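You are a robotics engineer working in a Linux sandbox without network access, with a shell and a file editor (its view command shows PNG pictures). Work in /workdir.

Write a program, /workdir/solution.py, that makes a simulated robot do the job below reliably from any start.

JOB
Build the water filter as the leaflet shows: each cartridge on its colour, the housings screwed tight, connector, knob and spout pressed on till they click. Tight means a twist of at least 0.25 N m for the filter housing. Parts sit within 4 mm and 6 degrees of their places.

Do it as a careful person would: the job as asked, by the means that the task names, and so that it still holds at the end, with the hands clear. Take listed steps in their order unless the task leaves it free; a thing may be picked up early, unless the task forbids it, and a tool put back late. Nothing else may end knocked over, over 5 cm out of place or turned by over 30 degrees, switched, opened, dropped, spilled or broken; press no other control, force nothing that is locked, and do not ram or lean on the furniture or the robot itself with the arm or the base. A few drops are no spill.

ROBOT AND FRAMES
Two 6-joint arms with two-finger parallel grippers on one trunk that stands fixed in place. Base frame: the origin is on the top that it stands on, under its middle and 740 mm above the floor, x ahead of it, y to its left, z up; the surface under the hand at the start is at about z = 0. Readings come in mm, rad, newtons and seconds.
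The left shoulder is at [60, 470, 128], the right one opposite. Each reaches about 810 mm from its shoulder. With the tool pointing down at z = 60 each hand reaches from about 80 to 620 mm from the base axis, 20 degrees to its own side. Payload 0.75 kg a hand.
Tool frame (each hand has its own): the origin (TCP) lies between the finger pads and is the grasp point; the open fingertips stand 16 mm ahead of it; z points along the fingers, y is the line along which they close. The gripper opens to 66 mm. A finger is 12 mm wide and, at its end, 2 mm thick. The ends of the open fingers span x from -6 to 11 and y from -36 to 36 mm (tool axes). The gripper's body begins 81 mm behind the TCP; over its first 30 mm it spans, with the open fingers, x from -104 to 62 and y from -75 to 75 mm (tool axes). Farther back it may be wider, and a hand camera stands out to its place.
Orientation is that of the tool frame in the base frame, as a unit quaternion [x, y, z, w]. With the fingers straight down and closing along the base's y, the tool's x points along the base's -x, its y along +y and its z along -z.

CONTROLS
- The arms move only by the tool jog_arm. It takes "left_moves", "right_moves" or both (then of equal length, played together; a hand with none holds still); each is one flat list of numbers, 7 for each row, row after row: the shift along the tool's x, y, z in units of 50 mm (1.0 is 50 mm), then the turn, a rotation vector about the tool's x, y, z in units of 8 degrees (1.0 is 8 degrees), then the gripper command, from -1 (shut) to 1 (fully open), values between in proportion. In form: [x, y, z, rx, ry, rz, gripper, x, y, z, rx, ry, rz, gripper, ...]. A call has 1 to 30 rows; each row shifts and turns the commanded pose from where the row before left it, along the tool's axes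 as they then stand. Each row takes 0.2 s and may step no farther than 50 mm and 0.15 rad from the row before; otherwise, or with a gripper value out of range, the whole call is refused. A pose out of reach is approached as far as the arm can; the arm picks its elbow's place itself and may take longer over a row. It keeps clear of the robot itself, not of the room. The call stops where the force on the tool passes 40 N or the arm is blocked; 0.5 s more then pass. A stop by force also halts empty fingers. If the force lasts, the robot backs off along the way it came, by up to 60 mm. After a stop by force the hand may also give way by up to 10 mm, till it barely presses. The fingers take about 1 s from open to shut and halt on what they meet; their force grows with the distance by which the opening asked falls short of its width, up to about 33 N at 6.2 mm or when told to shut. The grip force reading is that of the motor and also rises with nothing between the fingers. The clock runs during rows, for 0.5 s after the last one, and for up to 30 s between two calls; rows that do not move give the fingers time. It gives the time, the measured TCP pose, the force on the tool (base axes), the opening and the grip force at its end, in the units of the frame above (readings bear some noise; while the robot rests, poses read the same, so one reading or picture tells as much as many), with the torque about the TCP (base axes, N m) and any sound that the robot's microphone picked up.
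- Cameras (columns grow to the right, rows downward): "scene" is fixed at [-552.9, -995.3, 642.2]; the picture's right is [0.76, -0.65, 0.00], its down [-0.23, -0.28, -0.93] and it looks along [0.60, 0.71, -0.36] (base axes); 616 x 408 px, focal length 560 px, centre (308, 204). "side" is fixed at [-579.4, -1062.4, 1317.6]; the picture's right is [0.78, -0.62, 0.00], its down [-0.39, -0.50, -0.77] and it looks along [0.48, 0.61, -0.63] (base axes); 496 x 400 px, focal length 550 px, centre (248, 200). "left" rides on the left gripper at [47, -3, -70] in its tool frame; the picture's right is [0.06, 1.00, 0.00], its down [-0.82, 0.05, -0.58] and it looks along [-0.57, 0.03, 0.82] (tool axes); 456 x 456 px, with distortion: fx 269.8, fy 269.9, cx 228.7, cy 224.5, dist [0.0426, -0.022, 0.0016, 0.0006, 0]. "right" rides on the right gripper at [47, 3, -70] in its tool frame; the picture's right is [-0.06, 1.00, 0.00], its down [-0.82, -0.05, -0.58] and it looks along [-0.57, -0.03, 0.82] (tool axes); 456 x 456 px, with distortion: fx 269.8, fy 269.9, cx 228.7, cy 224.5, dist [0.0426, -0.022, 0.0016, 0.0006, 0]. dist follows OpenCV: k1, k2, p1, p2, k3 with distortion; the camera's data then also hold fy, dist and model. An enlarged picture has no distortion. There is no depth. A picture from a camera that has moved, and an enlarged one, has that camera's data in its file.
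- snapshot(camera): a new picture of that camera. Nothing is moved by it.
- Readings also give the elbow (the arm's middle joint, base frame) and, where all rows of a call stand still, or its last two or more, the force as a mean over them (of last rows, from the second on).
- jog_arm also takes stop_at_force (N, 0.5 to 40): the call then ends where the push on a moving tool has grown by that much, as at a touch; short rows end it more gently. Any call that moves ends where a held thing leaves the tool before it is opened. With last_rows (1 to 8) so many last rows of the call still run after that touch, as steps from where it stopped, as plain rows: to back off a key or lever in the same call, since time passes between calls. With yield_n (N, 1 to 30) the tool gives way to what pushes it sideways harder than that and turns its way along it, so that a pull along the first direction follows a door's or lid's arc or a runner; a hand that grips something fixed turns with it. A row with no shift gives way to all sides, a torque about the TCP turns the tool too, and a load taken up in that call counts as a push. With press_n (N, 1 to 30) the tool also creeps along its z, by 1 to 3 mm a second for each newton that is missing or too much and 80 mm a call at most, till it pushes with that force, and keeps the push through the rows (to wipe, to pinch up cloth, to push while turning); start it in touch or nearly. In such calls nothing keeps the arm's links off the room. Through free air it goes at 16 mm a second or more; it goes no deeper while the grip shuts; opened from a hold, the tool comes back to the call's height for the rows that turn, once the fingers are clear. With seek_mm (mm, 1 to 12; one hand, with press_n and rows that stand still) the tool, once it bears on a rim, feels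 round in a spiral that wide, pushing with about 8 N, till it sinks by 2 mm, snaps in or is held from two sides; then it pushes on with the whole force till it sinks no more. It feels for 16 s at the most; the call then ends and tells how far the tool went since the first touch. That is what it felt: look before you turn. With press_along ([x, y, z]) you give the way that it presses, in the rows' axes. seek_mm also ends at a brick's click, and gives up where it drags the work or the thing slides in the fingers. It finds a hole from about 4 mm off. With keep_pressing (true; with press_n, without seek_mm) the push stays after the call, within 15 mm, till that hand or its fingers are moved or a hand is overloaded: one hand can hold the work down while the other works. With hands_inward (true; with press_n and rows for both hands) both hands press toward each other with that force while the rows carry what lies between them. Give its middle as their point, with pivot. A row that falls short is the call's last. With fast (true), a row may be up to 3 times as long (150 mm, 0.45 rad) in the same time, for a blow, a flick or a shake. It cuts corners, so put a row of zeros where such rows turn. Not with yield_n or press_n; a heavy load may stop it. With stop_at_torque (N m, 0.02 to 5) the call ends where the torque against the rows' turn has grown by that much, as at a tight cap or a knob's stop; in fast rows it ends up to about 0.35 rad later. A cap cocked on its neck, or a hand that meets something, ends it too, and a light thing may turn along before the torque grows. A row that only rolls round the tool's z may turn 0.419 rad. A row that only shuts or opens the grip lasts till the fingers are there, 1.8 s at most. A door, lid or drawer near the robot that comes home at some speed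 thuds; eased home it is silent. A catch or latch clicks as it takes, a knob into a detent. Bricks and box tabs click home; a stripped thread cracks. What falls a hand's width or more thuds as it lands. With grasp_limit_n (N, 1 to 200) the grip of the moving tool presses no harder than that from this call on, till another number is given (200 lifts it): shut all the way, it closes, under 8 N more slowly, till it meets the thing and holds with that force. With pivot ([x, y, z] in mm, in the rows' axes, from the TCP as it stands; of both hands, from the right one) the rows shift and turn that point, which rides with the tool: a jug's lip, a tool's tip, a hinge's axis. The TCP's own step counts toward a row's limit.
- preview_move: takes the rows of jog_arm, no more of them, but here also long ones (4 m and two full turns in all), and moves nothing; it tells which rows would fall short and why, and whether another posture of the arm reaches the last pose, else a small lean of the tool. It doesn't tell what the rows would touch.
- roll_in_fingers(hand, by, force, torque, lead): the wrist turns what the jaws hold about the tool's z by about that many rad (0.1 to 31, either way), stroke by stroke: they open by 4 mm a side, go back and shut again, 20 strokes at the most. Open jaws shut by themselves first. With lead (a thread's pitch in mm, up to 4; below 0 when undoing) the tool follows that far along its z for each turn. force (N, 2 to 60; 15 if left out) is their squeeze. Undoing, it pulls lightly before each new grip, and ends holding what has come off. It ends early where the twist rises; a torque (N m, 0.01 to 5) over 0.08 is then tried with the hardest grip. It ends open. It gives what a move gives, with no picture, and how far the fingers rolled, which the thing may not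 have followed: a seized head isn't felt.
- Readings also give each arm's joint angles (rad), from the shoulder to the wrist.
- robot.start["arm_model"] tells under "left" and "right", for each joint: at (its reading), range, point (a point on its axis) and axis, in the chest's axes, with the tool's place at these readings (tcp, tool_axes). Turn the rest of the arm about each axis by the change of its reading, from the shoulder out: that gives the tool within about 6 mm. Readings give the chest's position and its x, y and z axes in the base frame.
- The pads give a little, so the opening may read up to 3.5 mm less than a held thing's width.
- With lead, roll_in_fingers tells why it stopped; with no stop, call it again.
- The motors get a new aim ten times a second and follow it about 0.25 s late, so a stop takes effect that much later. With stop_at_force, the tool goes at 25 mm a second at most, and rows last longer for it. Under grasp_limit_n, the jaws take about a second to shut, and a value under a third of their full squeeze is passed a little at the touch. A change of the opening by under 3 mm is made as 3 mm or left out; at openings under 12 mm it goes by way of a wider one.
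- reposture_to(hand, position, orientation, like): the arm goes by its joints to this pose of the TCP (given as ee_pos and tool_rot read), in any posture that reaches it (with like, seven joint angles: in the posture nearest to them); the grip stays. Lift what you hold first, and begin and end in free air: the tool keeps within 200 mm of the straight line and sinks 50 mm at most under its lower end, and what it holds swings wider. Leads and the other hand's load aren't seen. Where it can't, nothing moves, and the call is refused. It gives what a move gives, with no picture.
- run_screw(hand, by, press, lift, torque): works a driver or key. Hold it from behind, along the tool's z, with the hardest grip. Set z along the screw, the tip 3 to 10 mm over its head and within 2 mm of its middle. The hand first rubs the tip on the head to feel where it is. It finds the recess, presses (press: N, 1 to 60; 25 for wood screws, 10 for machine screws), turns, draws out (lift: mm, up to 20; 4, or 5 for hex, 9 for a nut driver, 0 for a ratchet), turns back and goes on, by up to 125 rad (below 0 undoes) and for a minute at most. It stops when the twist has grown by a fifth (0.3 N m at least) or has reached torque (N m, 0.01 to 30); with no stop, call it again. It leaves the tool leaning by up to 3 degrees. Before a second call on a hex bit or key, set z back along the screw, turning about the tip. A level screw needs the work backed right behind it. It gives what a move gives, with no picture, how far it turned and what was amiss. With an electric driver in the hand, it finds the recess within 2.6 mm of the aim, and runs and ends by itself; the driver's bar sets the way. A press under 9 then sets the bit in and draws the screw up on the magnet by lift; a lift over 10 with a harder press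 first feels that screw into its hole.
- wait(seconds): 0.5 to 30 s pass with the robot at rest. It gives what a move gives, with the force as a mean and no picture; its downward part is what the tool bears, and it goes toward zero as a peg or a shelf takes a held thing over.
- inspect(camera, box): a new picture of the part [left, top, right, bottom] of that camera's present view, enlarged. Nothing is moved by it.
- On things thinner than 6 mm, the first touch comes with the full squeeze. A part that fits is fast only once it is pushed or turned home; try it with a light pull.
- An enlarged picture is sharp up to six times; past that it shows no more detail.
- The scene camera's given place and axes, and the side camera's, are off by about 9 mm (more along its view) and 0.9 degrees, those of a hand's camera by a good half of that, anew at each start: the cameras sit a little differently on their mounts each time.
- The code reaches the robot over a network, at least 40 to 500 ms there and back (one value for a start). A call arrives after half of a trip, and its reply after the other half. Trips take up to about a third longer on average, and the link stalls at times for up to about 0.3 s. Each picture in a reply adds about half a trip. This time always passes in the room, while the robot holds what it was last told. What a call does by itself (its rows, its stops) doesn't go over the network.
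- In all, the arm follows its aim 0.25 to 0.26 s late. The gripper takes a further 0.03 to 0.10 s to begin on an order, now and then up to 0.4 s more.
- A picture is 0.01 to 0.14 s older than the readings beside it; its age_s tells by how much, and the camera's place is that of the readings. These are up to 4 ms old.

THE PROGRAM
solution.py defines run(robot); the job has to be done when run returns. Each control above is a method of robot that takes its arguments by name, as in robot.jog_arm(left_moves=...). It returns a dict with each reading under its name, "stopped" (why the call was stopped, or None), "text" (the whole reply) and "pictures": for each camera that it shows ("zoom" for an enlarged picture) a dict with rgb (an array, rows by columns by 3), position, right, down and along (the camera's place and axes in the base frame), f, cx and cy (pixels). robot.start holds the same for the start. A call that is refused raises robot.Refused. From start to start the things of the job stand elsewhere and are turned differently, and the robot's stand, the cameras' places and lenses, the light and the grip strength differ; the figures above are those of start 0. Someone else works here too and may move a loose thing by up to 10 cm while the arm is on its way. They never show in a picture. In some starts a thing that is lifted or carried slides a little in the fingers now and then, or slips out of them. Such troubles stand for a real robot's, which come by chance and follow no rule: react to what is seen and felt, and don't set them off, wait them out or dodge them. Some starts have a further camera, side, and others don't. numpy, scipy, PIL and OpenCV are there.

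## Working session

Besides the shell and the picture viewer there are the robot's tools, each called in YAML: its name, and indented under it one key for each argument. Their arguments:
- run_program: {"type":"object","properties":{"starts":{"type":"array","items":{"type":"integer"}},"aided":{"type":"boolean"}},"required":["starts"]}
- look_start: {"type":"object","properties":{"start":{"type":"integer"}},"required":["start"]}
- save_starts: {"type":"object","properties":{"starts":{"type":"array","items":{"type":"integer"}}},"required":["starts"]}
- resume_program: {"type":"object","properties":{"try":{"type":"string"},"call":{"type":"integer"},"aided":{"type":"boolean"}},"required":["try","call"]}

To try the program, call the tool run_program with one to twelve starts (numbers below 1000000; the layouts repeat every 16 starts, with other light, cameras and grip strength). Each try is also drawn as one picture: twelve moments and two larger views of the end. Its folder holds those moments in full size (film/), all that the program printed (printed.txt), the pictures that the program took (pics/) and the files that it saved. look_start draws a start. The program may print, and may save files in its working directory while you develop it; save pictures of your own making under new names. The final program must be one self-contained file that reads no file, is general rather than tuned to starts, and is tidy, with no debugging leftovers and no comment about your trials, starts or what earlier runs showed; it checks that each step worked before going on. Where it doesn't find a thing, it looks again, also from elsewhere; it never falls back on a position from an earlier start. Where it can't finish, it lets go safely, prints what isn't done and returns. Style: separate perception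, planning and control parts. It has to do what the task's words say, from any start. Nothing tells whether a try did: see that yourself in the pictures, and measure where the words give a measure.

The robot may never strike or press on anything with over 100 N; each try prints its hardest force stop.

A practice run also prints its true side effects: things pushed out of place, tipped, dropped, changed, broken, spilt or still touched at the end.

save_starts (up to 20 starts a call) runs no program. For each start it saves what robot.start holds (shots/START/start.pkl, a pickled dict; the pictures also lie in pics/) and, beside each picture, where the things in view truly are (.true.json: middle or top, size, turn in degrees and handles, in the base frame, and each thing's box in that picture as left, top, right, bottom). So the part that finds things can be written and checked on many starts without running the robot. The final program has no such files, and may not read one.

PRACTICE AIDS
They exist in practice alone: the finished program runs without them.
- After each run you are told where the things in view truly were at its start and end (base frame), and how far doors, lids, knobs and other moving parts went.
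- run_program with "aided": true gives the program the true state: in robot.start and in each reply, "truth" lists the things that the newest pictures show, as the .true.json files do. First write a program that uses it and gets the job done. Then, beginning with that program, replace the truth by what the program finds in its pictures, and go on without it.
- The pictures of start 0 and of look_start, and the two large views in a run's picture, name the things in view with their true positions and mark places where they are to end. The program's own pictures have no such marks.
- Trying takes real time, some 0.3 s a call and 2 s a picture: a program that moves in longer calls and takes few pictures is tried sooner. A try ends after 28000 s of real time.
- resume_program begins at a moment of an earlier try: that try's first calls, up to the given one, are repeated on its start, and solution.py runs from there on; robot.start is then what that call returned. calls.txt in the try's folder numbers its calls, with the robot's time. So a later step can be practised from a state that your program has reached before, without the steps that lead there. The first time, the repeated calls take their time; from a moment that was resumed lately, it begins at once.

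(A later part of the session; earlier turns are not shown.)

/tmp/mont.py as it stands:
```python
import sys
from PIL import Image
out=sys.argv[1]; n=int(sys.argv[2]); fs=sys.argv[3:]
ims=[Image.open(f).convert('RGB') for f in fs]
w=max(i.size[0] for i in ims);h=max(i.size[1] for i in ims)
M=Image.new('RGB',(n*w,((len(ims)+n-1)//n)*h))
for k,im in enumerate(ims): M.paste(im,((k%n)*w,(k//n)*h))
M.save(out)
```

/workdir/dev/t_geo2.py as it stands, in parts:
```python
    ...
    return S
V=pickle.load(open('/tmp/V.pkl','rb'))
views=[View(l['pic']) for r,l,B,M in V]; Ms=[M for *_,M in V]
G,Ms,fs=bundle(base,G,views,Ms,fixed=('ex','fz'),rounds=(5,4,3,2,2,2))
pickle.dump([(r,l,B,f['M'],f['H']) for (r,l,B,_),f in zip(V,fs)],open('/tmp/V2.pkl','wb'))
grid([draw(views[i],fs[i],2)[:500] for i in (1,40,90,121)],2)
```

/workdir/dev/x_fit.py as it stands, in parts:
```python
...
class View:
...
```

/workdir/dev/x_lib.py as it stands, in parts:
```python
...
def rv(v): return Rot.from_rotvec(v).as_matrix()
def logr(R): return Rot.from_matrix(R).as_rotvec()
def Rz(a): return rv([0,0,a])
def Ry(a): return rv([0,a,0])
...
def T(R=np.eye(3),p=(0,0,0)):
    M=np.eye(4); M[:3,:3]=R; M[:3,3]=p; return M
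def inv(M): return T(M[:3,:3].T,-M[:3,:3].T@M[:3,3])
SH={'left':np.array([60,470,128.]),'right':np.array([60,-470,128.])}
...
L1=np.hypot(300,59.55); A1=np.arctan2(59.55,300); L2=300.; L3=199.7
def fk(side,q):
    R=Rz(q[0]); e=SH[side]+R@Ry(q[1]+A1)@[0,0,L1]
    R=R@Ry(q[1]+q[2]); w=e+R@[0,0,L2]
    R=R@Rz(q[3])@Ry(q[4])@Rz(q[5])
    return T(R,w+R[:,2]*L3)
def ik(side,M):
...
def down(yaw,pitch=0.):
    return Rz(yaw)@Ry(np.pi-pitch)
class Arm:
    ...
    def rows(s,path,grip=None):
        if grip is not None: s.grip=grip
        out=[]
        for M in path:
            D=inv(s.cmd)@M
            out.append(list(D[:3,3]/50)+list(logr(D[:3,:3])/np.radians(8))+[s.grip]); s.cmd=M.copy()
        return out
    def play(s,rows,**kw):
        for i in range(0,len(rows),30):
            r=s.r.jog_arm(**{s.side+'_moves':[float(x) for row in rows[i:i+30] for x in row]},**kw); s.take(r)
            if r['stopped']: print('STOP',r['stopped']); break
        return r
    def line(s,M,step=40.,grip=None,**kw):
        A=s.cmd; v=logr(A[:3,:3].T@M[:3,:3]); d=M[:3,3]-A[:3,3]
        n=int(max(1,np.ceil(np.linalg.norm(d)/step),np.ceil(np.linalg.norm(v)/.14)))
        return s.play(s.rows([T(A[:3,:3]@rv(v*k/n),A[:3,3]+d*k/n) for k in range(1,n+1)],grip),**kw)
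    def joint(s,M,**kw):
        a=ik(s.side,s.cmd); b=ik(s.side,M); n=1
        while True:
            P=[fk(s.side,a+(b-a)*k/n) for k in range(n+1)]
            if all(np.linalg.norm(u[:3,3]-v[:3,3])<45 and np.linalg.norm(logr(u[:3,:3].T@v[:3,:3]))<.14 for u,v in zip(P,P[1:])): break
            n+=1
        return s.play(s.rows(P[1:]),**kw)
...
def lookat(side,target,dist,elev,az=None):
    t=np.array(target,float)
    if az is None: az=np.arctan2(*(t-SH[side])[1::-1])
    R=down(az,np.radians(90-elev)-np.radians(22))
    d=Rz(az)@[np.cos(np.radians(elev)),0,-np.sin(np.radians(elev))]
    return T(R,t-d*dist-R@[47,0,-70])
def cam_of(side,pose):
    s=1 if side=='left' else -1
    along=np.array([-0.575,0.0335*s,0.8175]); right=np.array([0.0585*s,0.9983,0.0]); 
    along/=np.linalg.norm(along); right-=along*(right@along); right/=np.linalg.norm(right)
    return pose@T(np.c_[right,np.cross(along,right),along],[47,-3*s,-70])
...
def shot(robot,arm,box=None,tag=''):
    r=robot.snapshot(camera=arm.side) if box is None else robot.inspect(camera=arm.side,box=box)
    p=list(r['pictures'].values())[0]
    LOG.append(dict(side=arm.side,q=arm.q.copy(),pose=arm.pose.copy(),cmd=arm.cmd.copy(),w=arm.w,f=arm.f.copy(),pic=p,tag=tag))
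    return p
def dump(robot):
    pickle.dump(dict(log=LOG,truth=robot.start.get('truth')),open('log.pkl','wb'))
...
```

View /tmp/m.png

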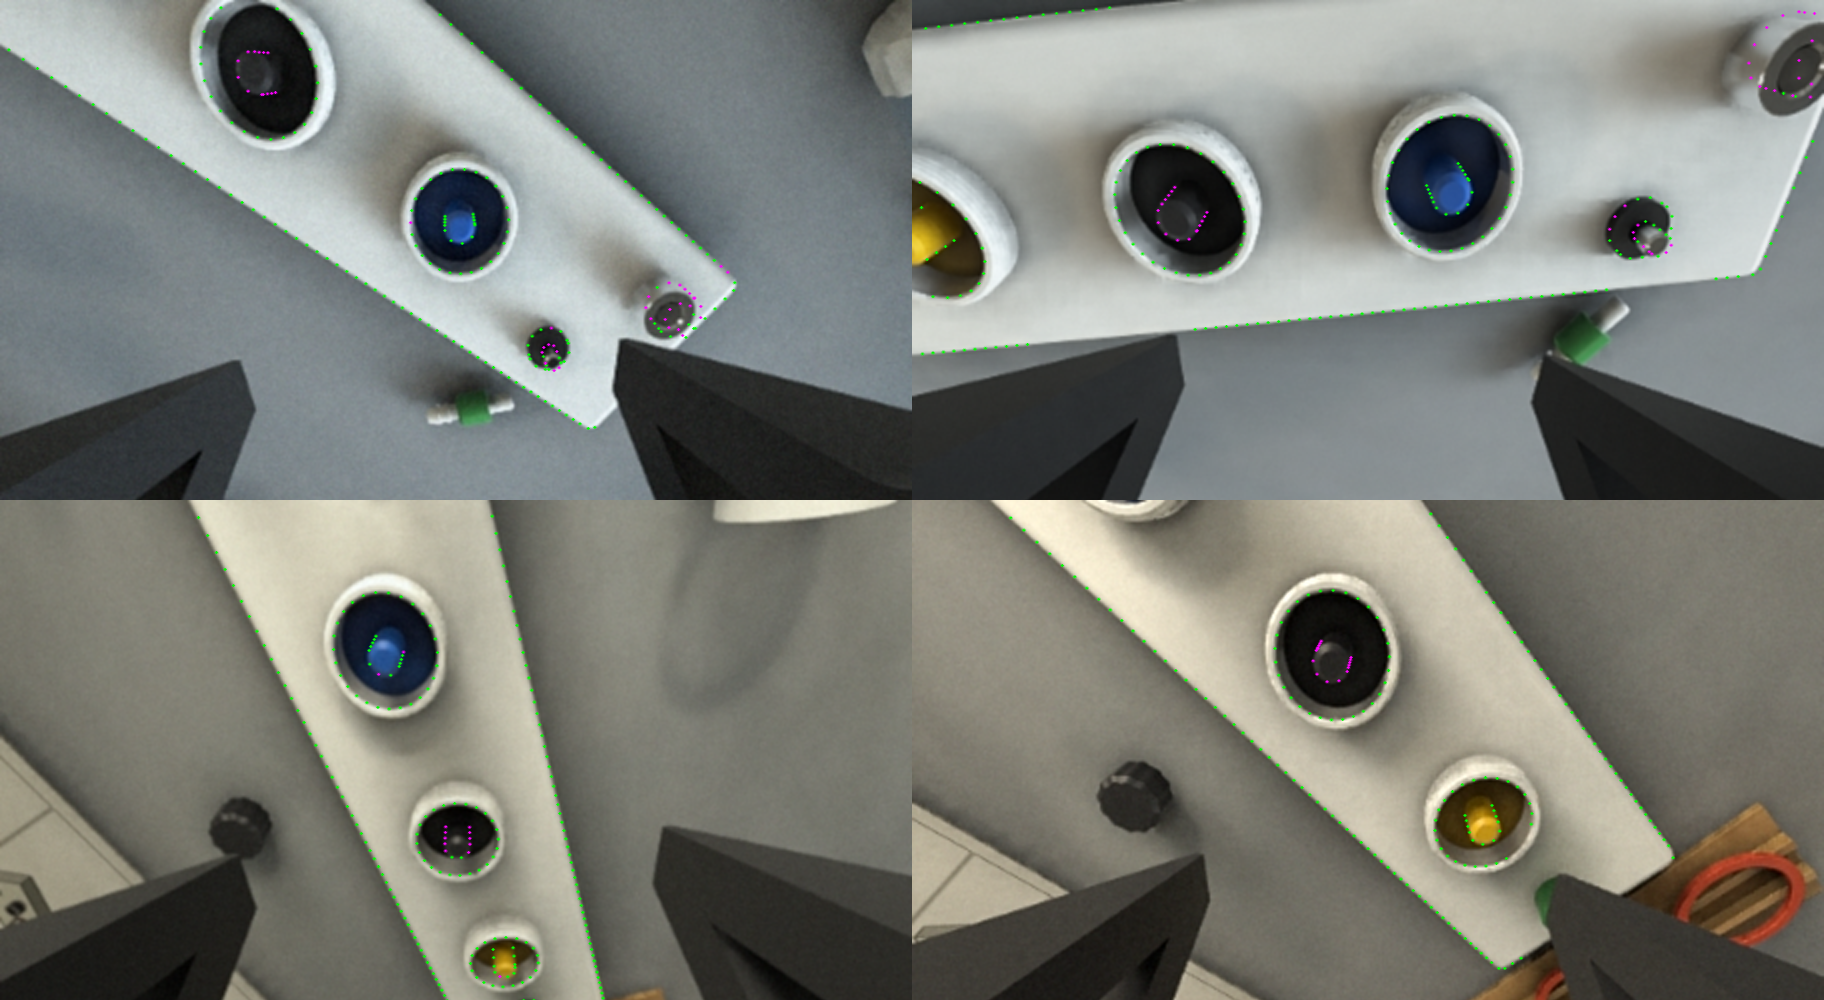

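```bash
cd /workdir/dev && sed -i "s/^G=dict(slab.*/G=dict(slab=32,ex=190,ey=50,rr=6,rb=5.6,x0=-105,dx=85,cr=24.3,ch=19.6,cz=48,fz=30.5,pr=6,pz=53.6,gx=-167,gr=11,gh=5.3,gz=47,sx=166,sy=20,sr=10,sh=5.5,sz=50,kx=135,ky=-24,kr=10,kz=37,mr=3.5,mz=51)/; s#/tmp/V.pkl#/tmp/V2.pkl#; s/for r,l,B,M in V\]; Ms=\[M for \*_,M in V\]/for r,l,B,M,H in V]; Ms=[M for *_,M,H in V]/; s/(r,l,B,_),f/(r,l,B,_,_),f/; s/rounds=(5,4,3,2,2,2)/rounds=(3,3,2,2,2,2)/" t_geo2.py && python3 t_geo2.py | tail -2
cat > t_err.py <<'E'
exec(open('x_lib.py').read()); exec(open('x_fit.py').read())
V=pickle.load(open('/tmp/V2.pkl','rb'))
for run in('007_start3','007_start19'):
  for r,l,B,M,H in V:
    if r!=run: continue
    v=View(l['pic']); Ct=B@inv(M); X=inv(l['pose'])@v.pose; Tt=Ct@inv(X); 
    q=ik(l['side'],Tt); q0=ik(l['side'],l['pose'])
    if run=='007_start3': print(l['side'][0],np.round(l['q'],2),'dp',np.round(Tt[:3,3]-l['pose'][:3,3],1),'dr',np.round(np.degrees(logr(Tt[:3,:3]@l['pose'][:3,:3].T)),1),'dq',np.round(np.degrees(q-q0),1))
E
python3 t_err.py
```

```text
0.864 {'slab': 32.86, 'ex': 190.0, 'ey': 49.94, 'rr': 5.9, 'rb': 6.28, 'x0': -104.73, 'dx': 84.96, 'cr': 25.07, 'ch': 19.66, 'cz': 48.74, 'fz': 30.5, 'pr': 5.98, 'pz': 54.2, 'gx': -166.78, 'gr': 10.87, 'gh': 5.26, 'gz': 47.67, 'sx': 166.25, 'sy': 19.82, 'sr': 9.85, 'sh': 6.14, 'sz': 50.58, 'kx': 134.79, 'ky': -23.9, 'kr': 9.88, 'kz': 38.22, 'mr': 4.01, 'mz': 51.0}
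0.864 {'slab': 32.91, 'ex': 190.0, 'ey': 49.93, 'rr': 5.9, 'rb': 6.34, 'x0': -104.72, 'dx': 84.96, 'cr': 25.29, 'ch': 19.65, 'cz': 48.8, 'fz': 30.5, 'pr': 5.98, 'pz': 54.26, 'gx': -166.77, 'gr': 10.87, 'gh': 5.26, 'gz': 47.73, 'sx': 166.25, 'sy': 19.79, 'sr': 9.82, 'sh': 6.23, 'sz': 50.78, 'kx': 134.8, 'ky': -23.9, 'kr': 9.87, 'kz': 38.28, 'mr': 4.02, 'mz': 51.04}
r [ 1.1   0.65  0.67 -0.01  1.83  0.63] dp [-4.6  6.   0.3] dr [1.3 0.2 3.1] dq [ 0.5 -0.1  0.2  0.8 -1.1 -2.5]
r [ 1.1   0.65  0.66 -0.    1.85 -2.66] dp [ 2.5 -0.2 -0.2] dr [ 0.5 -0.5  3.1] dq [-0.2 -0.6  1.1 -0.3 -1.2 -3.4]
r [ 1.1   0.61  0.85 -0.    1.7  -1.63] dp [-2.1 -1.8 -0.3] dr [ 0.2 -0.1  3.1] dq [ 0.1 -1.1  1.9 -0.  -1.1 -2.9]
r [ 1.1   0.58  0.88 -0.    1.7   0.73] dp [-4.2  6.3  0.1] dr [1.4 0.2 3.1] dq [ 0.4 -0.   0.   0.8 -1.1 -2.6]
r [1.09 0.54 1.02 0.01 1.69 0.17] dp [-5.6  4.3 -0.2] dr [1.2 0.6 3. ] dq [ 0.5 -0.4  0.6  0.8 -1.  -2.5]
r [ 1.33  0.09  1.61 -0.21  1.13  0.57] dp [-6.5  4.1 -0.3] dr [ 0.4 -0.4  3.3] dq [ 0.7 -0.2  0.4  0.5 -1.2 -2.6]
r [ 1.03  0.27  1.35  0.03  1.44 -0.42] dp [-6.1  1.4  0.4] dr [ 0.7 -0.1  3. ] dq [ 0.5 -0.7  1.   0.5 -0.8 -2.5]
r [ 1.    0.3   1.35  0.21  1.21 -0.69] dp [-5.5  0.2  0.9] dr [ 0.6 -0.9  2.8] dq [ 0.4 -0.9  1.3  0.4 -0.9 -2.8]
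r [ 1.12  0.72  0.61 -0.    1.8   1.08] dp [-2.5  6.6  0.5] dr [1.4 0.1 3.1] dq [ 0.3  0.3 -0.7  0.8 -0.9 -2.6]
r [ 1.    0.5   0.98  0.2   1.45 -0.74] dp [-5.  -0.2  0.6] dr [ 0.8 -0.6  2.9] dq [ 0.3 -1.1  1.8  0.6 -1.1 -2.9]
r [ 1.14  0.5   1.16  0.03  1.26 -0.11] dp [-5.9  2.2  0.4] dr [ 0.8 -0.2  3.1] dq [ 0.4 -0.6  1.   0.8 -1.1 -2.9]
r [1.08 0.62 0.92 0.06 1.71 0.53] dp [-4.6  5.7 -0. ] dr [1.5 0.4 2.9] dq [ 0.4 -0.1  0.2  0.8 -1.  -2.5]
r [1.1  0.63 0.68 0.   1.83 2.65] dp [3.3 2.9 0.4] dr [ 1.4 -0.6  3.1] dq [-0.2 -0.4  0.6  0.1 -1.7 -3.3]
r [1.09 0.56 1.03 0.   1.56 1.31] dp [-1.1  7.1  0.1] dr [1.5 0.1 3. ] dq [ 0.2  0.3 -0.6  0.7 -1.  -2.8]
r [ 1.17  0.34  1.2  -0.03  1.49  0.19] dp [-5.7  5.2  8.6] dr [-0.3  1.3  2.5] dq [ 0.3  1.3 -3.7  1.3  3.2 -2.2]
r [ 0.98  0.11  1.47  0.11  1.35 -0.51] dp [-5.8  0.9  1. ] dr [ 0.6 -0.5  2.9] dq [ 0.5 -0.8  0.9  0.4 -0.6 -2.6]
r [ 1.09  0.58  0.87  0.    1.68 -2.23] dp [ 0.4 -1.7 -0.2] dr [ 0.3 -0.5  3.1] dq [-0.  -1.   1.7 -0.3 -1.3 -3.1]
r [ 1.37  0.46  1.21 -0.28  1.2   0.78] dp [-6.2  4.9 -0.1] dr [ 0.3 -0.2  3.3] dq [ 0.5 -0.   0.2  0.6 -1.2 -2.8]
r [ 0.96  0.28  1.47  0.19  1.19 -0.76] dp [-5.2  0.1  0.5] dr [ 0.7 -0.6  2.9] dq [ 0.4 -0.8  1.2  0.5 -0.9 -2.9]
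r [ 1.09  0.58  0.83  0.    1.73 -1.92] dp [-0.9 -2.1 -0. ] dr [ 0.3 -0.3  3.1] dq [ 0.  -1.1  1.9 -0.1 -1.2 -3.1]
r [ 1.01  0.3   1.19  0.06  1.56 -0.59] dp [-6.1  0.8  0.9] dr [ 0.6 -0.2  3. ] dq [ 0.5 -0.9  1.2  0.4 -0.7 -2.5]
r [ 1.16  0.13  1.62 -0.01  1.    0.02] dp [-6.4  2.7  1.1] dr [ 0.4 -0.6  3. ] dq [ 0.6 -0.4  0.4  0.6 -0.7 -2.6]
l [-1.06  0.56  0.64  0.03  1.99  0.64] dp [-0.9  7.7  4.9] dr [-2.6  4.9 -0.3] dq [ 2.6 -1.7  2.  -5.9  0.   0.8]
l [-1.    0.28  1.37  0.    1.51 -2.06] dp [-7.   2.1  5.4] dr [-3.2  6.2  2.4] dq [ 2.6 -0.8  0.3 -7.   1.2  0.6]
l [-1.03  0.35  1.14 -0.    1.65  2.51] dp [-3.   2.6  4.8] dr [-3.9  5.8  1.5] dq [ 2.9 -1.1  1.  -7.  -0.1  0.9]
l [-1.13 -0.11  1.86  0.1   1.18 -0.42] dp [-7.4  7.   1.2] dr [-1.9  5.7  3.3] dq [ 2.6 -1.2  0.8 -6.1  1.3  0.3]
l [-1.1   0.59  0.85  0.    1.7  -1.63] dp [-5.1  5.6  5.3] dr [-2.3  6.4  1.1] dq [ 2.4 -1.1  1.1 -6.7  1.   0.3]
l [-1.3  -0.03  2.01  0.4   0.71 -0.75] dp [ 0.4 14.5 -4. ] dr [-0.7  5.4  5.1] dq [ 2.3 -1.4  1.3 -5.9  1.  -0.2]
l [-1.09  0.65  0.56  0.    1.94 -1.65] dp [-4.9  6.7  5.5] dr [-2.1  6.  -0.3] dq [ 2.3 -1.4  1.7 -6.7  0.8  0.2]
l [-1.07  0.48  1.11  0.    1.57  1.04] dp [-1.1  5.7  4.6] dr [-3.1  5.3  2.1] dq [ 2.7 -1.5  1.7 -6.1 -0.3  0.8]
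l [-1.04  0.37  1.27  0.    1.52  2.55] dp [-3.   2.2  5.2] dr [-3.9  5.8  2.5] dq [ 2.9 -1.1  1.  -7.  -0.1  0.8]
l [-1.02 -0.02  1.78  0.02  1.26 -0.14] dp [-6.5  5.   3.3] dr [-2.7  5.3  3.3] dq [ 2.7 -1.2  0.8 -6.   1.   0.5]
l [-0.93 -0.02  1.93 -0.25  0.84  0.59] dp [1.8 6.8 5.9] dr [-3.4  4.5  4.2] dq [ 3.  -1.4  1.3 -6.3  0.4  0.8]
l [-0.98  0.64  0.72 -0.11  2.09 -0.31] dp [-1.2  7.4  8. ] dr [-3.   5.2  0.4] dq [ 2.6 -1.5  1.7 -5.8  0.4  1. ]
l [-1.04  0.41  1.16  0.09  1.78  0.44] dp [-4.1  5.4  3.8] dr [-2.9  5.1  1.9] dq [ 2.5 -1.3  1.2 -5.7  0.3  0.7]
l [-1.05 -0.04  1.62  0.02  1.46 -0.15] dp [-8.   5.   3.3] dr [-2.5  5.4  2.1] dq [ 2.6 -1.2  0.9 -6.   1.   0.5]
l [-1.09 -0.13  1.8   0.02  1.17 -0.02] dp [-5.9  7.1  2.1] dr [-2.4  5.3  2.7] dq [ 2.7 -1.5  1.2 -6.   0.7  0.5]
l [-1.02  0.3   1.21  0.    1.64 -2.58] dp [-6.1  2.   5.4] dr [-3.5  6.4  1.5] dq [ 2.8 -0.7  0.3 -7.3  1.   0.7]
l [-1.01  0.29  1.4   0.    1.46 -2.6 ] dp [-5.4  1.1  5.3] dr [-3.5  6.5  2.7] dq [ 2.8 -0.5  0.  -7.3  1.2  0.9]
l [-1.11  0.76  0.47  0.    1.92 -1.58] dp [-4.   7.3  5.4] dr [-2.1  6.1 -0.1] dq [ 2.4 -2.1  3.  -6.7  0.   0.2]
l [-1.1   0.61  0.9   0.01  1.66  2.21] dp [-0.9  4.5  5. ] dr [-3.6  5.8  1.7] dq [ 2.8 -1.7  2.2 -6.9 -0.9  0.8]
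l [-1.1   0.6   0.92  0.    1.65  0.89] dp [-0.4  6.8  5. ] dr [-3.   5.4  1.7] dq [ 2.7 -1.8  2.3 -6.1 -0.5  0.8]
l [-1.12  0.75  0.64  0.    1.75  1.76] dp [0.6 5.9 4.8] dr [-3.3  5.5  0.9] dq [ 2.7 -2.4  3.6 -6.5 -1.6  0.8]
l [-1.1   0.62  0.88  0.09  1.84  0.43] dp [-2.  7.  4.] dr [-2.6  5.3  1.5] dq [ 2.5 -1.7  2.1 -5.8 -0.2  0.7]
```

```bash
cd /workdir/dev && cat > t_err2.py <<'E'
exec(open('x_lib.py').read()); exec(open('x_fit.py').read())
from scipy.optimize import least_squares
V=pickle.load(open('/tmp/V2.pkl','rb'))
def ex(x): return T(rv(x[3:6]),x[:3])
def lg(M): return np.r_[M[:3,3],logr(M[:3,:3])]
def frames(side,q):
    R0=Rz(q[0]); e=SH[side]+R0@Ry(q[1]+A1)@[0,0,L1]; R=R0@Ry(q[1]+q[2]); w=e+R@[0,0,L2]; R4=R@Rz(q[3]); R5=R4@Ry(q[4])
    return [SH[side],SH[side],e,w,w,w],[np.array([0,0,1.]),R0[:,1],R0[:,1],R[:,2],R4[:,1],R5[:,2]],e,w,R5@Rz(q[5])
def grav(side,q):
    P,A,e,w,R=frames(side,q); g=np.array([0,0,-9.81e-3])
    ms=[(1,(SH[side]+e)/2,.8),(2,(e+w)/2,.8),(5,w+R@[-5,0,90],.8)]
    return np.array([sum(np.cross(c-P[j],m*g)@A[j] for k,c,m in ms if k>=j) for j in range(6)])
for run in('007_start3','007_start19','007_start6'):
  for side in('right','left'):
    Dt=[(l,B,M,H) for r,l,B,M,H in V if r==run and l['side']==side]
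    vs=[View(l['pic']).pose for l,*_ in Dt]; X=inv(Dt[0][0]['pose'])@vs[0]
    X=cam_of(side,np.eye(4))
    qs=[ik(side,v@inv(X)) for v in vs]; gs=[grav(side,q) for q in qs]
    sg=[np.sign(ik(side,l['cmd'])-l['q']) for l,*_ in Dt]
    mv=[np.sign(Dt[i][0]['q']-Dt[max(i-1,0)][0]['q']) for i in range(len(Dt))]
    for mode in(0,1,2,3):
      def res(x,full=False):
        out=[]
        for (l,B,M,H),q,g,s,m in zip(Dt,qs,gs,sg,mv):
            dq=x[:6]+(mode>0)*x[15:21]*g+(mode==2)*x[21:27]*m+(mode==3)*(x[21:27]*np.sin(q)+x[27:33]*np.cos(q))
            C=fk(side,q+dq)@ex(x[6:12])@X; Mp=inv(C)@B@T(Rz(x[14]),[x[12],x[13],0])
            d=np.r_[Mp[:3,3]-M[:3,3],logr(Mp[:3,:3]@M[:3,:3].T)]
            if full: out.append(lg(inv(C@inv(X))@B@T(Rz(x[14]),[x[12],x[13],0])@inv(M)@inv(X)))
            else:
                Cv=np.linalg.inv(H)*4+np.diag([.2**2]*3+[.001**2]*3); out.append(np.linalg.solve(np.linalg.cholesky(Cv),d))
        if full: return np.array(out)
        return np.r_[np.concatenate(out),x/np.r_[[.1]*6,[5]*3,[.01]*3,.4,.4,.005,[.02]*6,[.02]*12]]
      o=least_squares(res,np.zeros(33),loss='soft_l1'); x=o.x; e=res(x,True)
      print(run,side,mode,'cost %.0f'%o.cost,'med',np.round(np.median(np.abs(e),0)*[1,1,1,57,57,57],2),'dq',np.round(np.degrees(x[:6]),1),'cam',np.round(x[6:9],1),np.round(np.degrees(x[9:12]),1),'k',np.round(np.degrees(x[15:21]),2),np.round(np.degrees(x[21:27]),2) if mode>1 else '')
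E
python3 t_err2.py
```

```text
007_start3 right 0 cost 20 med [0.2  0.11 0.22 0.04 0.06 0.02] dq [ 0.2 -0.1  0.2  0.3 -1.  -3.1] cam [ 1.   4.5 -0.5] [-0.5  0.1 -0. ] k [0. 0. 0. 0. 0. 0.] 
007_start3 right 1 cost 19 med [0.18 0.11 0.2  0.04 0.07 0.02] dq [ 0.1 -0.5  1.1  0.3 -1.  -3. ] cam [0.9 4.5 0.4] [-0.5  0.2 -0. ] k [-0.    0.03 -0.18  0.46  0.36  0.  ] 
007_start3 right 2 cost 17 med [0.17 0.12 0.18 0.04 0.07 0.01] dq [ 0.1 -0.6  0.9  0.3 -1.  -3.1] cam [0.9 4.5 0.5] [-0.5  0.2 -0. ] k [-0.    0.03 -0.14  0.38  0.4   0.  ] [ 0.01 -0.01 -0.   -0.    0.01 -0.02]
007_start3 right 3 cost 17 med [0.17 0.12 0.19 0.05 0.07 0.02] dq [-0.3 -0.3  0.6 -0.2 -1.  -3.1] cam [0.9 4.5 0.8] [-0.5  0.2 -0. ] k [-0.   -0.02 -0.06  0.35  0.48  0.  ] [ 0.46  0.21 -0.    0.08  0.05  0.01]
007_start3 left 0 cost 27 med [0.39 0.39 0.22 0.12 0.14 0.06] dq [ 2.4 -0.2  0.1 -6.7  0.6  0. ] cam [ 2.   1.3 -2.6] [-0.6  0.2  0. ] k [0. 0. 0. 0. 0. 0.] 
007_start3 left 1 cost 24 med [0.25 0.22 0.26 0.1  0.08 0.06] dq [ 2.5 -0.5  1.  -6.6  0.6 -0. ] cam [ 1.9  1.2 -1.5] [-0.7  0.2 -0. ] k [ 0.    0.01 -0.25  0.64  0.57  0.  ] 
007_start3 left 2 cost 23 med [0.19 0.23 0.23 0.11 0.09 0.05] dq [ 2.5 -0.6  1.1 -6.6  0.6 -0.1] cam [ 1.9  1.2 -1.2] [-0.7  0.2 -0. ] k [-0.    0.02 -0.24  0.69  0.61 -0.  ] [ 0.01 -0.   -0.01 -0.01 -0.   -0.01]
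007_start3 left 3 cost 17 med [0.29 0.32 0.2  0.06 0.09 0.07] dq [ 2.6 -2.2  2.2 -6.3  0.2  0. ] cam [ 1.8  1.2 -1. ] [-0.7  0.2  0. ] k [-0.    0.19 -0.2   0.7   0.61  0.  ] [ 0.08 -0.92 -0.57  0.05  0.16  0.03]
007_start19 right 0 cost 10 med [0.19 0.11 0.15 0.04 0.05 0.01] dq [ 0.1 -0.1  0.2  0.2 -1.  -3. ] cam [  3.5   4.4 -10.1] [-0.2 -0.4 -0. ] k [0. 0. 0. 0. 0. 0.] 
007_start19 right 1 cost 9 med [0.2  0.09 0.11 0.03 0.07 0.02] dq [ 0.1 -0.5  1.   0.2 -1.  -3. ] cam [ 3.4  4.4 -9.3] [-0.2 -0.4 -0. ] k [-0.    0.02 -0.16  0.46  0.28  0.  ] 
007_start19 right 2 cost 8 med [0.18 0.12 0.12 0.03 0.07 0.02] dq [ 0.1 -0.5  0.9  0.2 -1.  -3. ] cam [ 3.4  4.5 -9.2] [-0.2 -0.4 -0. ] k [-0.    0.03 -0.13  0.38  0.29  0.  ] [ 0.01 -0.   -0.01  0.    0.   -0.  ]
007_start19 right 3 cost 7 med [0.17 0.13 0.16 0.04 0.07 0.01] dq [-0.3 -0.4  0.5 -0.2 -0.8 -3. ] cam [ 3.3  4.4 -8.8] [-0.2 -0.4 -0. ] k [ 0.   -0.03  0.02  0.34  0.14  0.  ] [ 0.43  0.21 -0.14  0.03 -0.2   0.01]
007_start19 left 0 cost 115 med [0.33 0.5  0.17 0.18 0.11 0.05] dq [ 2.6 -0.2  0.1 -6.7  0.5  0.2] cam [-9.1  0.9  5.4] [-0.5 -0.7  0. ] k [0. 0. 0. 0. 0. 0.] 
007_start19 left 1 cost 110 med [0.35 0.27 0.21 0.09 0.1  0.05] dq [ 2.6 -0.6  0.9 -6.7  0.6  0.1] cam [-9.3  0.8  6.8] [-0.6 -0.7  0. ] k [-0.    0.03 -0.19  0.63  0.67 -0.  ] 
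007_start19 left 2 cost 109 med [0.36 0.28 0.23 0.08 0.11 0.04] dq [ 2.6 -0.7  0.9 -6.6  0.5  0.1] cam [-9.4  0.8  6.9] [-0.6 -0.7  0. ] k [-0.    0.03 -0.16  0.64  0.68 -0.01] [ 0.    0.   -0.01 -0.    0.01 -0.01]
007_start19 left 3 cost 104 med [0.37 0.32 0.18 0.08 0.14 0.05] dq [ 2.8 -2.5  1.  -6.6  0.2  0.3] cam [-9.4  0.8  7.1] [-0.6 -0.7  0. ] k [-0.    0.1   0.11  0.88  0.45  0.  ] [ 0.19 -0.07 -0.69  0.35  0.16  0.05]
007_start6 right 0 cost 85 med [0.22 0.48 0.19 0.18 0.06 0.02] dq [-0.2  0.3  0.3  0.1  0.1 -3.6] cam [-4.4  0.8  6.6] [-0.1 -0.  -0. ] k [0. 0. 0. 0. 0. 0.] 
007_start6 right 1 cost 85 med [0.15 0.49 0.18 0.17 0.06 0.03] dq [-0.2  0.3 -0.   0.1  0.2 -3.7] cam [-4.4  0.8  6.9] [-0.1 -0.  -0. ] k [ 0.   -0.    0.07  0.11  0.07  0.  ] 
007_start6 right 2 cost 85 med [0.16 0.48 0.17 0.17 0.06 0.02] dq [-0.2  0.3 -0.1  0.1  0.2 -3.7] cam [-4.4  0.8  6.9] [-0.1 -0.  -0. ] k [-0.   -0.01  0.09  0.12  0.03  0.  ] [-0.    0.01  0.01 -0.    0.01  0.01]
007_start6 right 3 cost 84 med [0.17 0.47 0.23 0.17 0.08 0.02] dq [-1.1  1.  -0.2  0.4  0.2 -3.7] cam [-4.3  0.8  7.1] [-0.1 -0.  -0. ] k [ 0.   -0.05  0.03 -0.03  0.14  0.  ] [ 0.84  0.08  0.16 -0.14  0.07 -0.01]
007_start6 left 0 cost 12 med [0.3  0.45 0.17 0.16 0.1  0.03] dq [-1.2  0.4 -0.   2.4 -0.9  1.6] cam [ 6.3 -2.2 -4.4] [ 0.1 -0.8  0. ] k [0. 0. 0. 0. 0. 0.] 
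007_start6 left 1 cost 11 med [0.16 0.37 0.14 0.12 0.07 0.03] dq [-1.2  0.2  0.2  2.5 -0.8  1.6] cam [ 6.1 -2.2 -3.1] [ 0.1 -0.8  0. ] k [-0.    0.01 -0.08  0.77  0.53  0.  ] 
007_start6 left 2 cost 10 med [0.18 0.39 0.16 0.13 0.06 0.03] dq [-1.3  0.2  0.1  2.5 -0.8  1.6] cam [ 6.1 -2.3 -2.8] [ 0.1 -0.8  0. ] k [ 0.    0.01 -0.05  0.79  0.57  0.  ] [ 0.    0.   -0.01 -0.01 -0.01 -0.  ]
007_start6 left 3 cost 10 med [0.15 0.35 0.14 0.11 0.06 0.02] dq [-1.3 -0.2  0.4  2.4 -1.2  1.7] cam [ 6.1 -2.2 -3.1] [ 0.1 -0.8  0. ] k [-0.    0.06 -0.08  0.52  0.45  0.01] [-0.09 -0.27 -0.14 -0.22  0.31  0.01]
```

```bash
cd /workdir/dev && cat > e4.py <<'E'
def run(robot):
    A=Arm(robot,'left'); rng=np.random.default_rng(1); out=[]
    q0=ik('left',T(down(-.6),[330,300,200]))
    A.joint(fk('left',q0)); q=q0.copy()
    def go(q,n,tag):
        a=ik('left',A.cmd); b=A.q.copy()
        A.play(A.rows([fk('left',a+(q-a)*k/n) for k in range(1,n+1)]))
        out.append((tag,a,q.copy(),b,A.q.copy(),A.f.copy(),A.tq.copy(),A.last['t']))
    for k in range(10):
        s=rng.choice([-1,1],6); q=q0+s*.04*np.array([1,.6,.6,1,1,1])
        go(q,4,'big'); go(q,1,'still'); 
        for j in range(3):
            q=q+s*.002; go(q,1,'on')
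        if k<3:
            for j in range(10):
                q=q-s*.003; go(q,1,'back')
    pickle.dump(out,open('fr.pkl','wb'))
    A.joint(lookat('left',(295,100,40),260,70))
    for g in(1,.5,0,-.5,-1):
        r=A.line(A.cmd,grip=g); print(g,A.w,A.gf,r['t']); shot(robot,A)
    dump(robot)
E
cat x_lib.py e4.py > ../solution.py
```

```text
(no output)
```

run_program:
  starts: [3,8]

```text
start 3: the program ran to its end; ended at 92 s after 92 calls; force stops 0; side effects: none; picture: runs/008_start3/film.png
truly, at the start (base frame, mm): filter base middle [295.0, 50.0, 29.0], turned -90.0 degrees; sealing ring middle [184.0, 354.0, 17.0], turned -93.0 degrees; sediment cartridge middle [458.0, 473.0, 48.0], turned 139.0 degrees; sealing ring middle [274.0, 350.0, 17.0], turned -93.0 degrees; carbon cartridge middle [131.0, 250.0, 48.0], turned 101.0 degrees; sealing ring middle [364.0, 345.0, 17.0], turned -93.0 degrees; mineral cartridge middle [446.0, 275.0, 48.0], turned 49.0 degrees; filter housing middle [233.0, -371.0, 28.0], turned -117.0 degrees; filter housing middle [446.0, -166.0, 28.0], turned 78.0 degrees; filter housing middle [430.0, 106.0, 28.0], turned 121.0 degrees; hose connector middle [209.0, -84.0, 10.0], turned 137.0 degrees; flow knob middle [457.0, -64.0, 11.0], turned -126.0 degrees; filter spout middle [504.0, -369.0, 85.0], turned -41.0 degrees; ribbed board middle [274.0, 350.0, 7.0], turned -93.0 degrees; filter leaflet middle [609.0, 50.0, 133.0], turned -90.0 degrees; spout holder middle [483.0, -333.0, 13.0], turned -101.0 degrees
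truly, at the end (base frame, mm): filter base middle [295.0, 50.0, 29.0], turned -90.0 degrees; sealing ring middle [184.0, 354.0, 17.0], turned -93.0 degrees; sediment cartridge middle [458.0, 473.0, 48.0], turned 139.0 degrees; sealing ring middle [274.0, 350.0, 17.0], turned -93.0 degrees; carbon cartridge middle [131.0, 250.0, 48.0], turned 101.0 degrees; sealing ring middle [364.0, 345.0, 17.0], turned -93.0 degrees; mineral cartridge middle [446.0, 275.0, 48.0], turned 49.0 degrees; filter housing middle [233.0, -371.0, 28.0], turned -117.0 degrees; filter housing middle [446.0, -166.0, 28.0], turned 78.0 degrees; filter housing middle [430.0, 106.0, 28.0], turned 121.0 degrees; hose connector middle [209.0, -84.0, 10.0], turned 137.0 degrees; flow knob middle [457.0, -64.0, 11.0], turned -126.0 degrees; filter spout middle [504.0, -369.0, 85.0], turned -41.0 degrees; ribbed board middle [274.0, 350.0, 7.0], turned -93.0 degrees; filter leaflet middle [609.0, 50.0, 133.0], turned -90.0 degrees; spout holder middle [483.0, -333.0, 13.0], turned -101.0 degrees
1 66.0 0.1 85.8
0.5 50.1 0.0 87.2
0 33.0 0.0 88.7
-0.5 17.1 0.0 90.2
-1 0.0 25.1 91.7

start 8: the program ran to its end; ended at 92 s after 92 calls; force stops 0; side effects: none; picture: runs/008_start8/film.png
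truly, at the start (base frame, mm): filter base middle [275.0, -35.0, 29.0], turned -90.0 degrees; sealing ring middle [315.0, 235.0, 17.0], turned -92.0 degrees; sediment cartridge middle [369.0, 24.0, 48.0], turned -137.0 degrees; sealing ring middle [404.0, 232.0, 17.0], turned -92.0 degrees; carbon cartridge middle [334.0, 339.0, 48.0], turned -42.0 degrees; sealing ring middle [494.0, 230.0, 17.0], turned -92.0 degrees; mineral cartridge middle [462.0, 37.0, 48.0], turned 52.0 degrees; filter housing middle [230.0, -432.0, 28.0], turned 90.0 degrees; filter housing middle [431.0, -211.0, 28.0], turned 156.0 degrees; filter housing middle [428.0, -73.0, 28.0], turned 154.0 degrees; hose connector middle [186.0, -201.0, 10.0], turned -97.0 degrees; flow knob middle [123.0, -238.0, 11.0], turned -83.0 degrees; filter spout middle [478.0, -480.0, 85.0], turned -57.0 degrees; ribbed board middle [404.0, 232.0, 7.0], turned -92.0 degrees; filter leaflet middle [613.0, -38.0, 133.0], turned -91.0 degrees; spout holder middle [468.0, -440.0, 13.0], turned -116.0 degrees
truly, at the end (base frame, mm): filter base middle [275.0, -35.0, 29.0], turned -90.0 degrees; sealing ring middle [315.0, 235.0, 17.0], turned -92.0 degrees; sediment cartridge middle [369.0, 24.0, 48.0], turned -137.0 degrees; sealing ring middle [404.0, 232.0, 17.0], turned -92.0 degrees; carbon cartridge middle [334.0, 339.0, 48.0], turned -42.0 degrees; sealing ring middle [494.0, 230.0, 17.0], turned -92.0 degrees; mineral cartridge middle [462.0, 37.0, 48.0], turned 52.0 degrees; filter housing middle [230.0, -432.0, 28.0], turned 90.0 degrees; filter housing middle [431.0, -211.0, 28.0], turned 156.0 degrees; filter housing middle [428.0, -73.0, 28.0], turned 154.0 degrees; hose connector middle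 [186.0, -201.0, 10.0], turned -97.0 degrees; flow knob middle [123.0, -238.0, 11.0], turned -83.0 degrees; filter spout middle [478.0, -480.0, 85.0], turned -57.0 degrees; ribbed board middle [404.0, 232.0, 7.0], turned -92.0 degrees; filter leaflet middle [613.0, -38.0, 133.0], turned -91.0 degrees; spout holder middle [468.0, -440.0, 13.0], turned -116.0 degrees
1 66.0 0.1 86.1
0.5 50.0 0.0 87.5
0 33.0 0.0 89.0
-0.5 17.0 0.2 90.5
-1 0.0 26.2 92.0
```

```bash
cd /workdir; python3 - <<'E'
import pickle,numpy as np
np.set_printoptions(precision=0,suppress=True,linewidth=200)
for run,n in(('008_start3',32),('008_start8',17)):
  D=pickle.load(open(f'runs/{run}/fr.pkl','rb'))
  for tag,a,q,b,m,f,tq,t in D[:n]: print(tag[:4].ljust(4),np.round((q-a)*1e3),'lag',np.round((q-m)*1e3),'moved',np.round((m-b)*1e3))
  for T in('big','still','on'):
    s=None;L=[]
    for tag,a,q,b,m,f,tq,t in D:
        if tag=='big': s=np.where(abs(q-b)>.03,np.sign(q-b),np.nan)
        if tag==T: L.append((q-m)*s*1e3)
    print(T,np.nanmean(L,0).round(1).tolist(),np.nanstd(L,0).round(1).tolist())
E
python3 /tmp/mont.py /tmp/m.png 3 $(ls runs/008_start3/pics/*left.png | tail -5)
```

```text
big  [-40.  24.  24.  40. -40. -40.] lag [-5. 10.  7.  7. -7. -2.] moved [-35.   7.  22.  36. -38. -38.]
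stil [ 0. -0.  0. -0.  0.  0.] lag [-5. 10.  5.  7. -7. -2.] moved [0. 0. 2. 0. 0. 0.]
on   [-2.  2.  2.  2. -2. -2.] lag [-7.  9.  3.  9. -4. -4.] moved [ 0.  3.  4.  0. -5.  0.]
on   [-2.  2.  2.  2. -2. -2.] lag [-7. 11.  2. 11.  0. -4.] moved [-2.  0.  3.  0. -6. -2.]
on   [-2.  2.  2.  2. -2. -2.] lag [-2.  8.  2.  4. -1. -5.] moved [-7.  5.  2.  9. -1. -1.]
back [ 3. -3. -3. -3.  3.  3.] lag [ 1.  5. -1.  3.  1. -3.] moved [ 0.  0.  0. -2.  1.  1.]
back [ 3. -3. -3. -3.  3.  3.] lag [ 4. -0. -4. -0.  0.  0.] moved [0. 2. 0. 0. 4. 0.]
back [ 3. -3. -3. -3.  3.  3.] lag [ 7. -3. -7. -3. -4.  3.] moved [0. 0. 0. 0. 7. 0.]
back [ 3. -3. -3. -3.  3.  3.] lag [ 3. -4. -8.  1. -1. -3.] moved [ 7. -2. -2. -7.  0.  9.]
back [ 3. -3. -3. -3.  3.  3.] lag [ 0. -7. -9.  3.  0.  0.] moved [ 6.  0. -2. -5.  2.  0.]
back [ 3. -3. -3. -3.  3.  3.] lag [  2. -10.  -5.  -0.  -4.   3.] moved [ 1.  0. -7.  0.  7.  0.]
back [ 3. -3. -3. -3.  3.  3.] lag [ 3. -8. -7. -1. -1.  3.] moved [ 2. -5. -1. -2.  0.  3.]
back [ 3. -3. -3. -3.  3.  3.] lag [  1. -11. -10.   1.   1.  -1.] moved [ 5.  0.  0. -5.  1.  7.]
back [ 3. -3. -3. -3.  3.  3.] lag [ 0. -9. -9.  2. -2. -4.] moved [ 4. -5. -4. -4.  6.  6.]
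back [ 3. -3. -3. -3.  3.  3.] lag [  1. -10. -10.  -1.   1.  -2.] moved [ 2. -2. -2.  0.  0.  1.]
big  [ 56.  24. -24. -56.  56. -24.] lag [  0.  10. -15.   2.   8.  -5.] moved [ 57.   4. -19. -59.  49. -21.]
stil [ 0. -0.  0.  0.  0. -0.] lag [  0.   9. -13.   2.   5.  -5.] moved [ 0.  1. -2.  0.  3.  0.]
on   [ 2.  2. -2. -2.  2. -2.] lag [  2.   7. -10.   2.   2.  -6.] moved [ 0.  4. -5. -2.  5. -1.]
on   [ 2.  2. -2. -2.  2. -2.] lag [  0.   6. -10.   3.   2.  -4.] moved [ 4.  3. -2. -3.  2. -4.]
on   [ 2.  2. -2. -2.  2. -2.] lag [  2.   8. -11.   1.   4.  -6.] moved [ 0.  0. -1.  0.  0.  0.]
back [-3. -3.  3.  3. -3.  3.] lag [-1.  5. -8.  4.  1. -3.] moved [0. 0. 0. 0. 0. 0.]
back [-3. -3.  3.  3. -3.  3.] lag [-4.  2. -3.  7. -2.  0.] moved [ 0.  0. -2.  0.  0.  0.]
back [-3. -3.  3.  3. -3.  3.] lag [-5. -1. -0.  7. -5.  3.] moved [-2.  0.  0.  3.  0.  0.]
back [-3. -3.  3.  3. -3.  3.] lag [-8. -4.  3.  8. -4.  2.] moved [ 0.  0.  0.  2. -4.  4.]
back [-3. -3.  3.  3. -3.  3.] lag [-7. -7.  6.  7. -2. -5.] moved [-4.  0.  0.  4. -5. 10.]
back [-3. -3.  3.  3. -3.  3.] lag [ -2. -10.   7.   5.  -2.  -2.] moved [-8.  0.  2.  5. -3.  0.]
back [-3. -3.  3.  3. -3.  3.] lag [ -3. -12.   9.   8.  -5.   3.] moved [-2. -1.  1.  0.  0. -2.]
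back [-3. -3.  3.  3. -3.  3.] lag [-1. -9.  3.  6. -3.  6.] moved [-5. -6.  9.  5. -5.  0.]
back [-3. -3.  3.  3. -3.  3.] lag [  2. -11.   4.   4.  -4.   5.] moved [-6. -1.  2.  5. -2.  4.]
back [-3. -3.  3.  3. -3.  3.] lag [ -1. -10.   2.   5.  -2.   5.] moved [ 0. -4.  5.  2. -5.  3.]
big  [-56.  24. -24. -24.  24.  56.] lag [ -2.   9. -13.  -0.   5.   5.] moved [-55.   5.  -9. -19.  17.  56.]
stil [ 0. -0.  0. -0.  0.  0.] lag [ -2.   9. -13.  -0.   5.   5.] moved [0. 0. 0. 0. 0. 0.]
big [2.1, 9.2, 8.8, 3.7, 6.6, 2.5] [2.0, 2.1, 7.7, 5.1, 1.3, 2.3]
still [2.0, 7.8, 8.0, 2.8, 4.6, 1.5] [1.9, 1.0, 7.1, 5.6, 2.1, 2.3]
on [1.8, 7.7, 7.7, 3.5, 2.3, 4.0] [2.4, 1.8, 4.9, 5.3, 1.4, 2.6]
big  [-40.  24.  24.  40. -40. -40.] lag [-3. 14. -0. 10. -3. -5.] moved [-21.   9.  29.  35. -46. -18.]
stil [ 0. -0.  0. -0.  0.  0.] lag [-3. 14. -0. 10. -3. -5.] moved [0. 0. 0. 0. 0. 0.]
on   [-2.  2.  2.  2. -2. -2.] lag [-4. 14. -0. 12. -2. -7.] moved [-1.  2.  2.  0. -3.  0.]
on   [-2.  2.  2.  2. -2. -2.] lag [-4. 16. -3. 11.  1. -6.] moved [-2.  0.  5.  3. -5. -3.]
on   [-2.  2.  2.  2. -2. -2.] lag [-4. 16. -1.  9. -1. -5.] moved [-2.  2.  0.  4.  0. -3.]
back [ 3. -3. -3. -3.  3.  3.] lag [ 1. 12. -4.  6.  4. -2.] moved [-2.  1.  0.  0. -2.  0.]
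back [ 3. -3. -3. -3.  3.  3.] lag [ 2.  9. -7.  3.  7.  1.] moved [2. 0. 0. 0. 0. 0.]
back [ 3. -3. -3. -3.  3.  3.] lag [  1.   6. -10.  -0.   0.   1.] moved [ 4.  0.  0.  0. 10.  3.]
back [ 3. -3. -3. -3.  3.  3.] lag [  3.   3. -10.  -1.   3.   1.] moved [ 1.  0. -3. -2.  0.  3.]
back [ 3. -3. -3. -3.  3.  3.] lag [ -3.  -0. -13.   5.   6.  -5.] moved [ 9.  0.  0. -9.  0.  9.]
back [ 3. -3. -3. -3.  3.  3.] lag [  0.  -3. -11.   2.   5.  -4.] moved [ 0.  0. -5.  0.  4.  2.]
back [ 3. -3. -3. -3.  3.  3.] lag [ -2.  -3. -14.   2.   6.  -6.] moved [ 5. -3.  0. -3.  2.  5.]
back [ 3. -3. -3. -3.  3.  3.] lag [  1.  -4. -17.   1.   9.  -3.] moved [ 0. -2.  0. -2.  0.  0.]
back [ 3. -3. -3. -3.  3.  3.] lag [ -2.  -5. -13.   5.   4.  -5.] moved [ 6. -2. -7. -7.  8.  5.]
back [ 3. -3. -3. -3.  3.  3.] lag [ -4.  -5. -14.   7.   5.  -8.] moved [ 5. -3. -2. -5.  2.  6.]
big  [ 56.  24. -24. -56.  56. -24.] lag [ -4.  14. -12.   2.   3. -14.] moved [ 56.   5. -26. -51.  58. -18.]
stil [ 0. -0.  0.  0.  0. -0.] lag [ -4.  14. -12.   2.   3. -14.] moved [0. 0. 0. 0. 0. 0.]
big [0.2, 10.0, 10.4, 4.3, 3.5, 2.7] [5.1, 5.5, 11.3, 5.9, 5.8, 8.1]
still [0.4, 10.0, 9.8, 3.5, 3.5, 2.7] [4.7, 5.5, 10.7, 6.2, 5.8, 8.1]
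on [0.9, 10.7, 9.1, 3.6, 2.2, 3.5] [3.2, 3.4, 8.2, 6.5, 6.1, 5.9]
```

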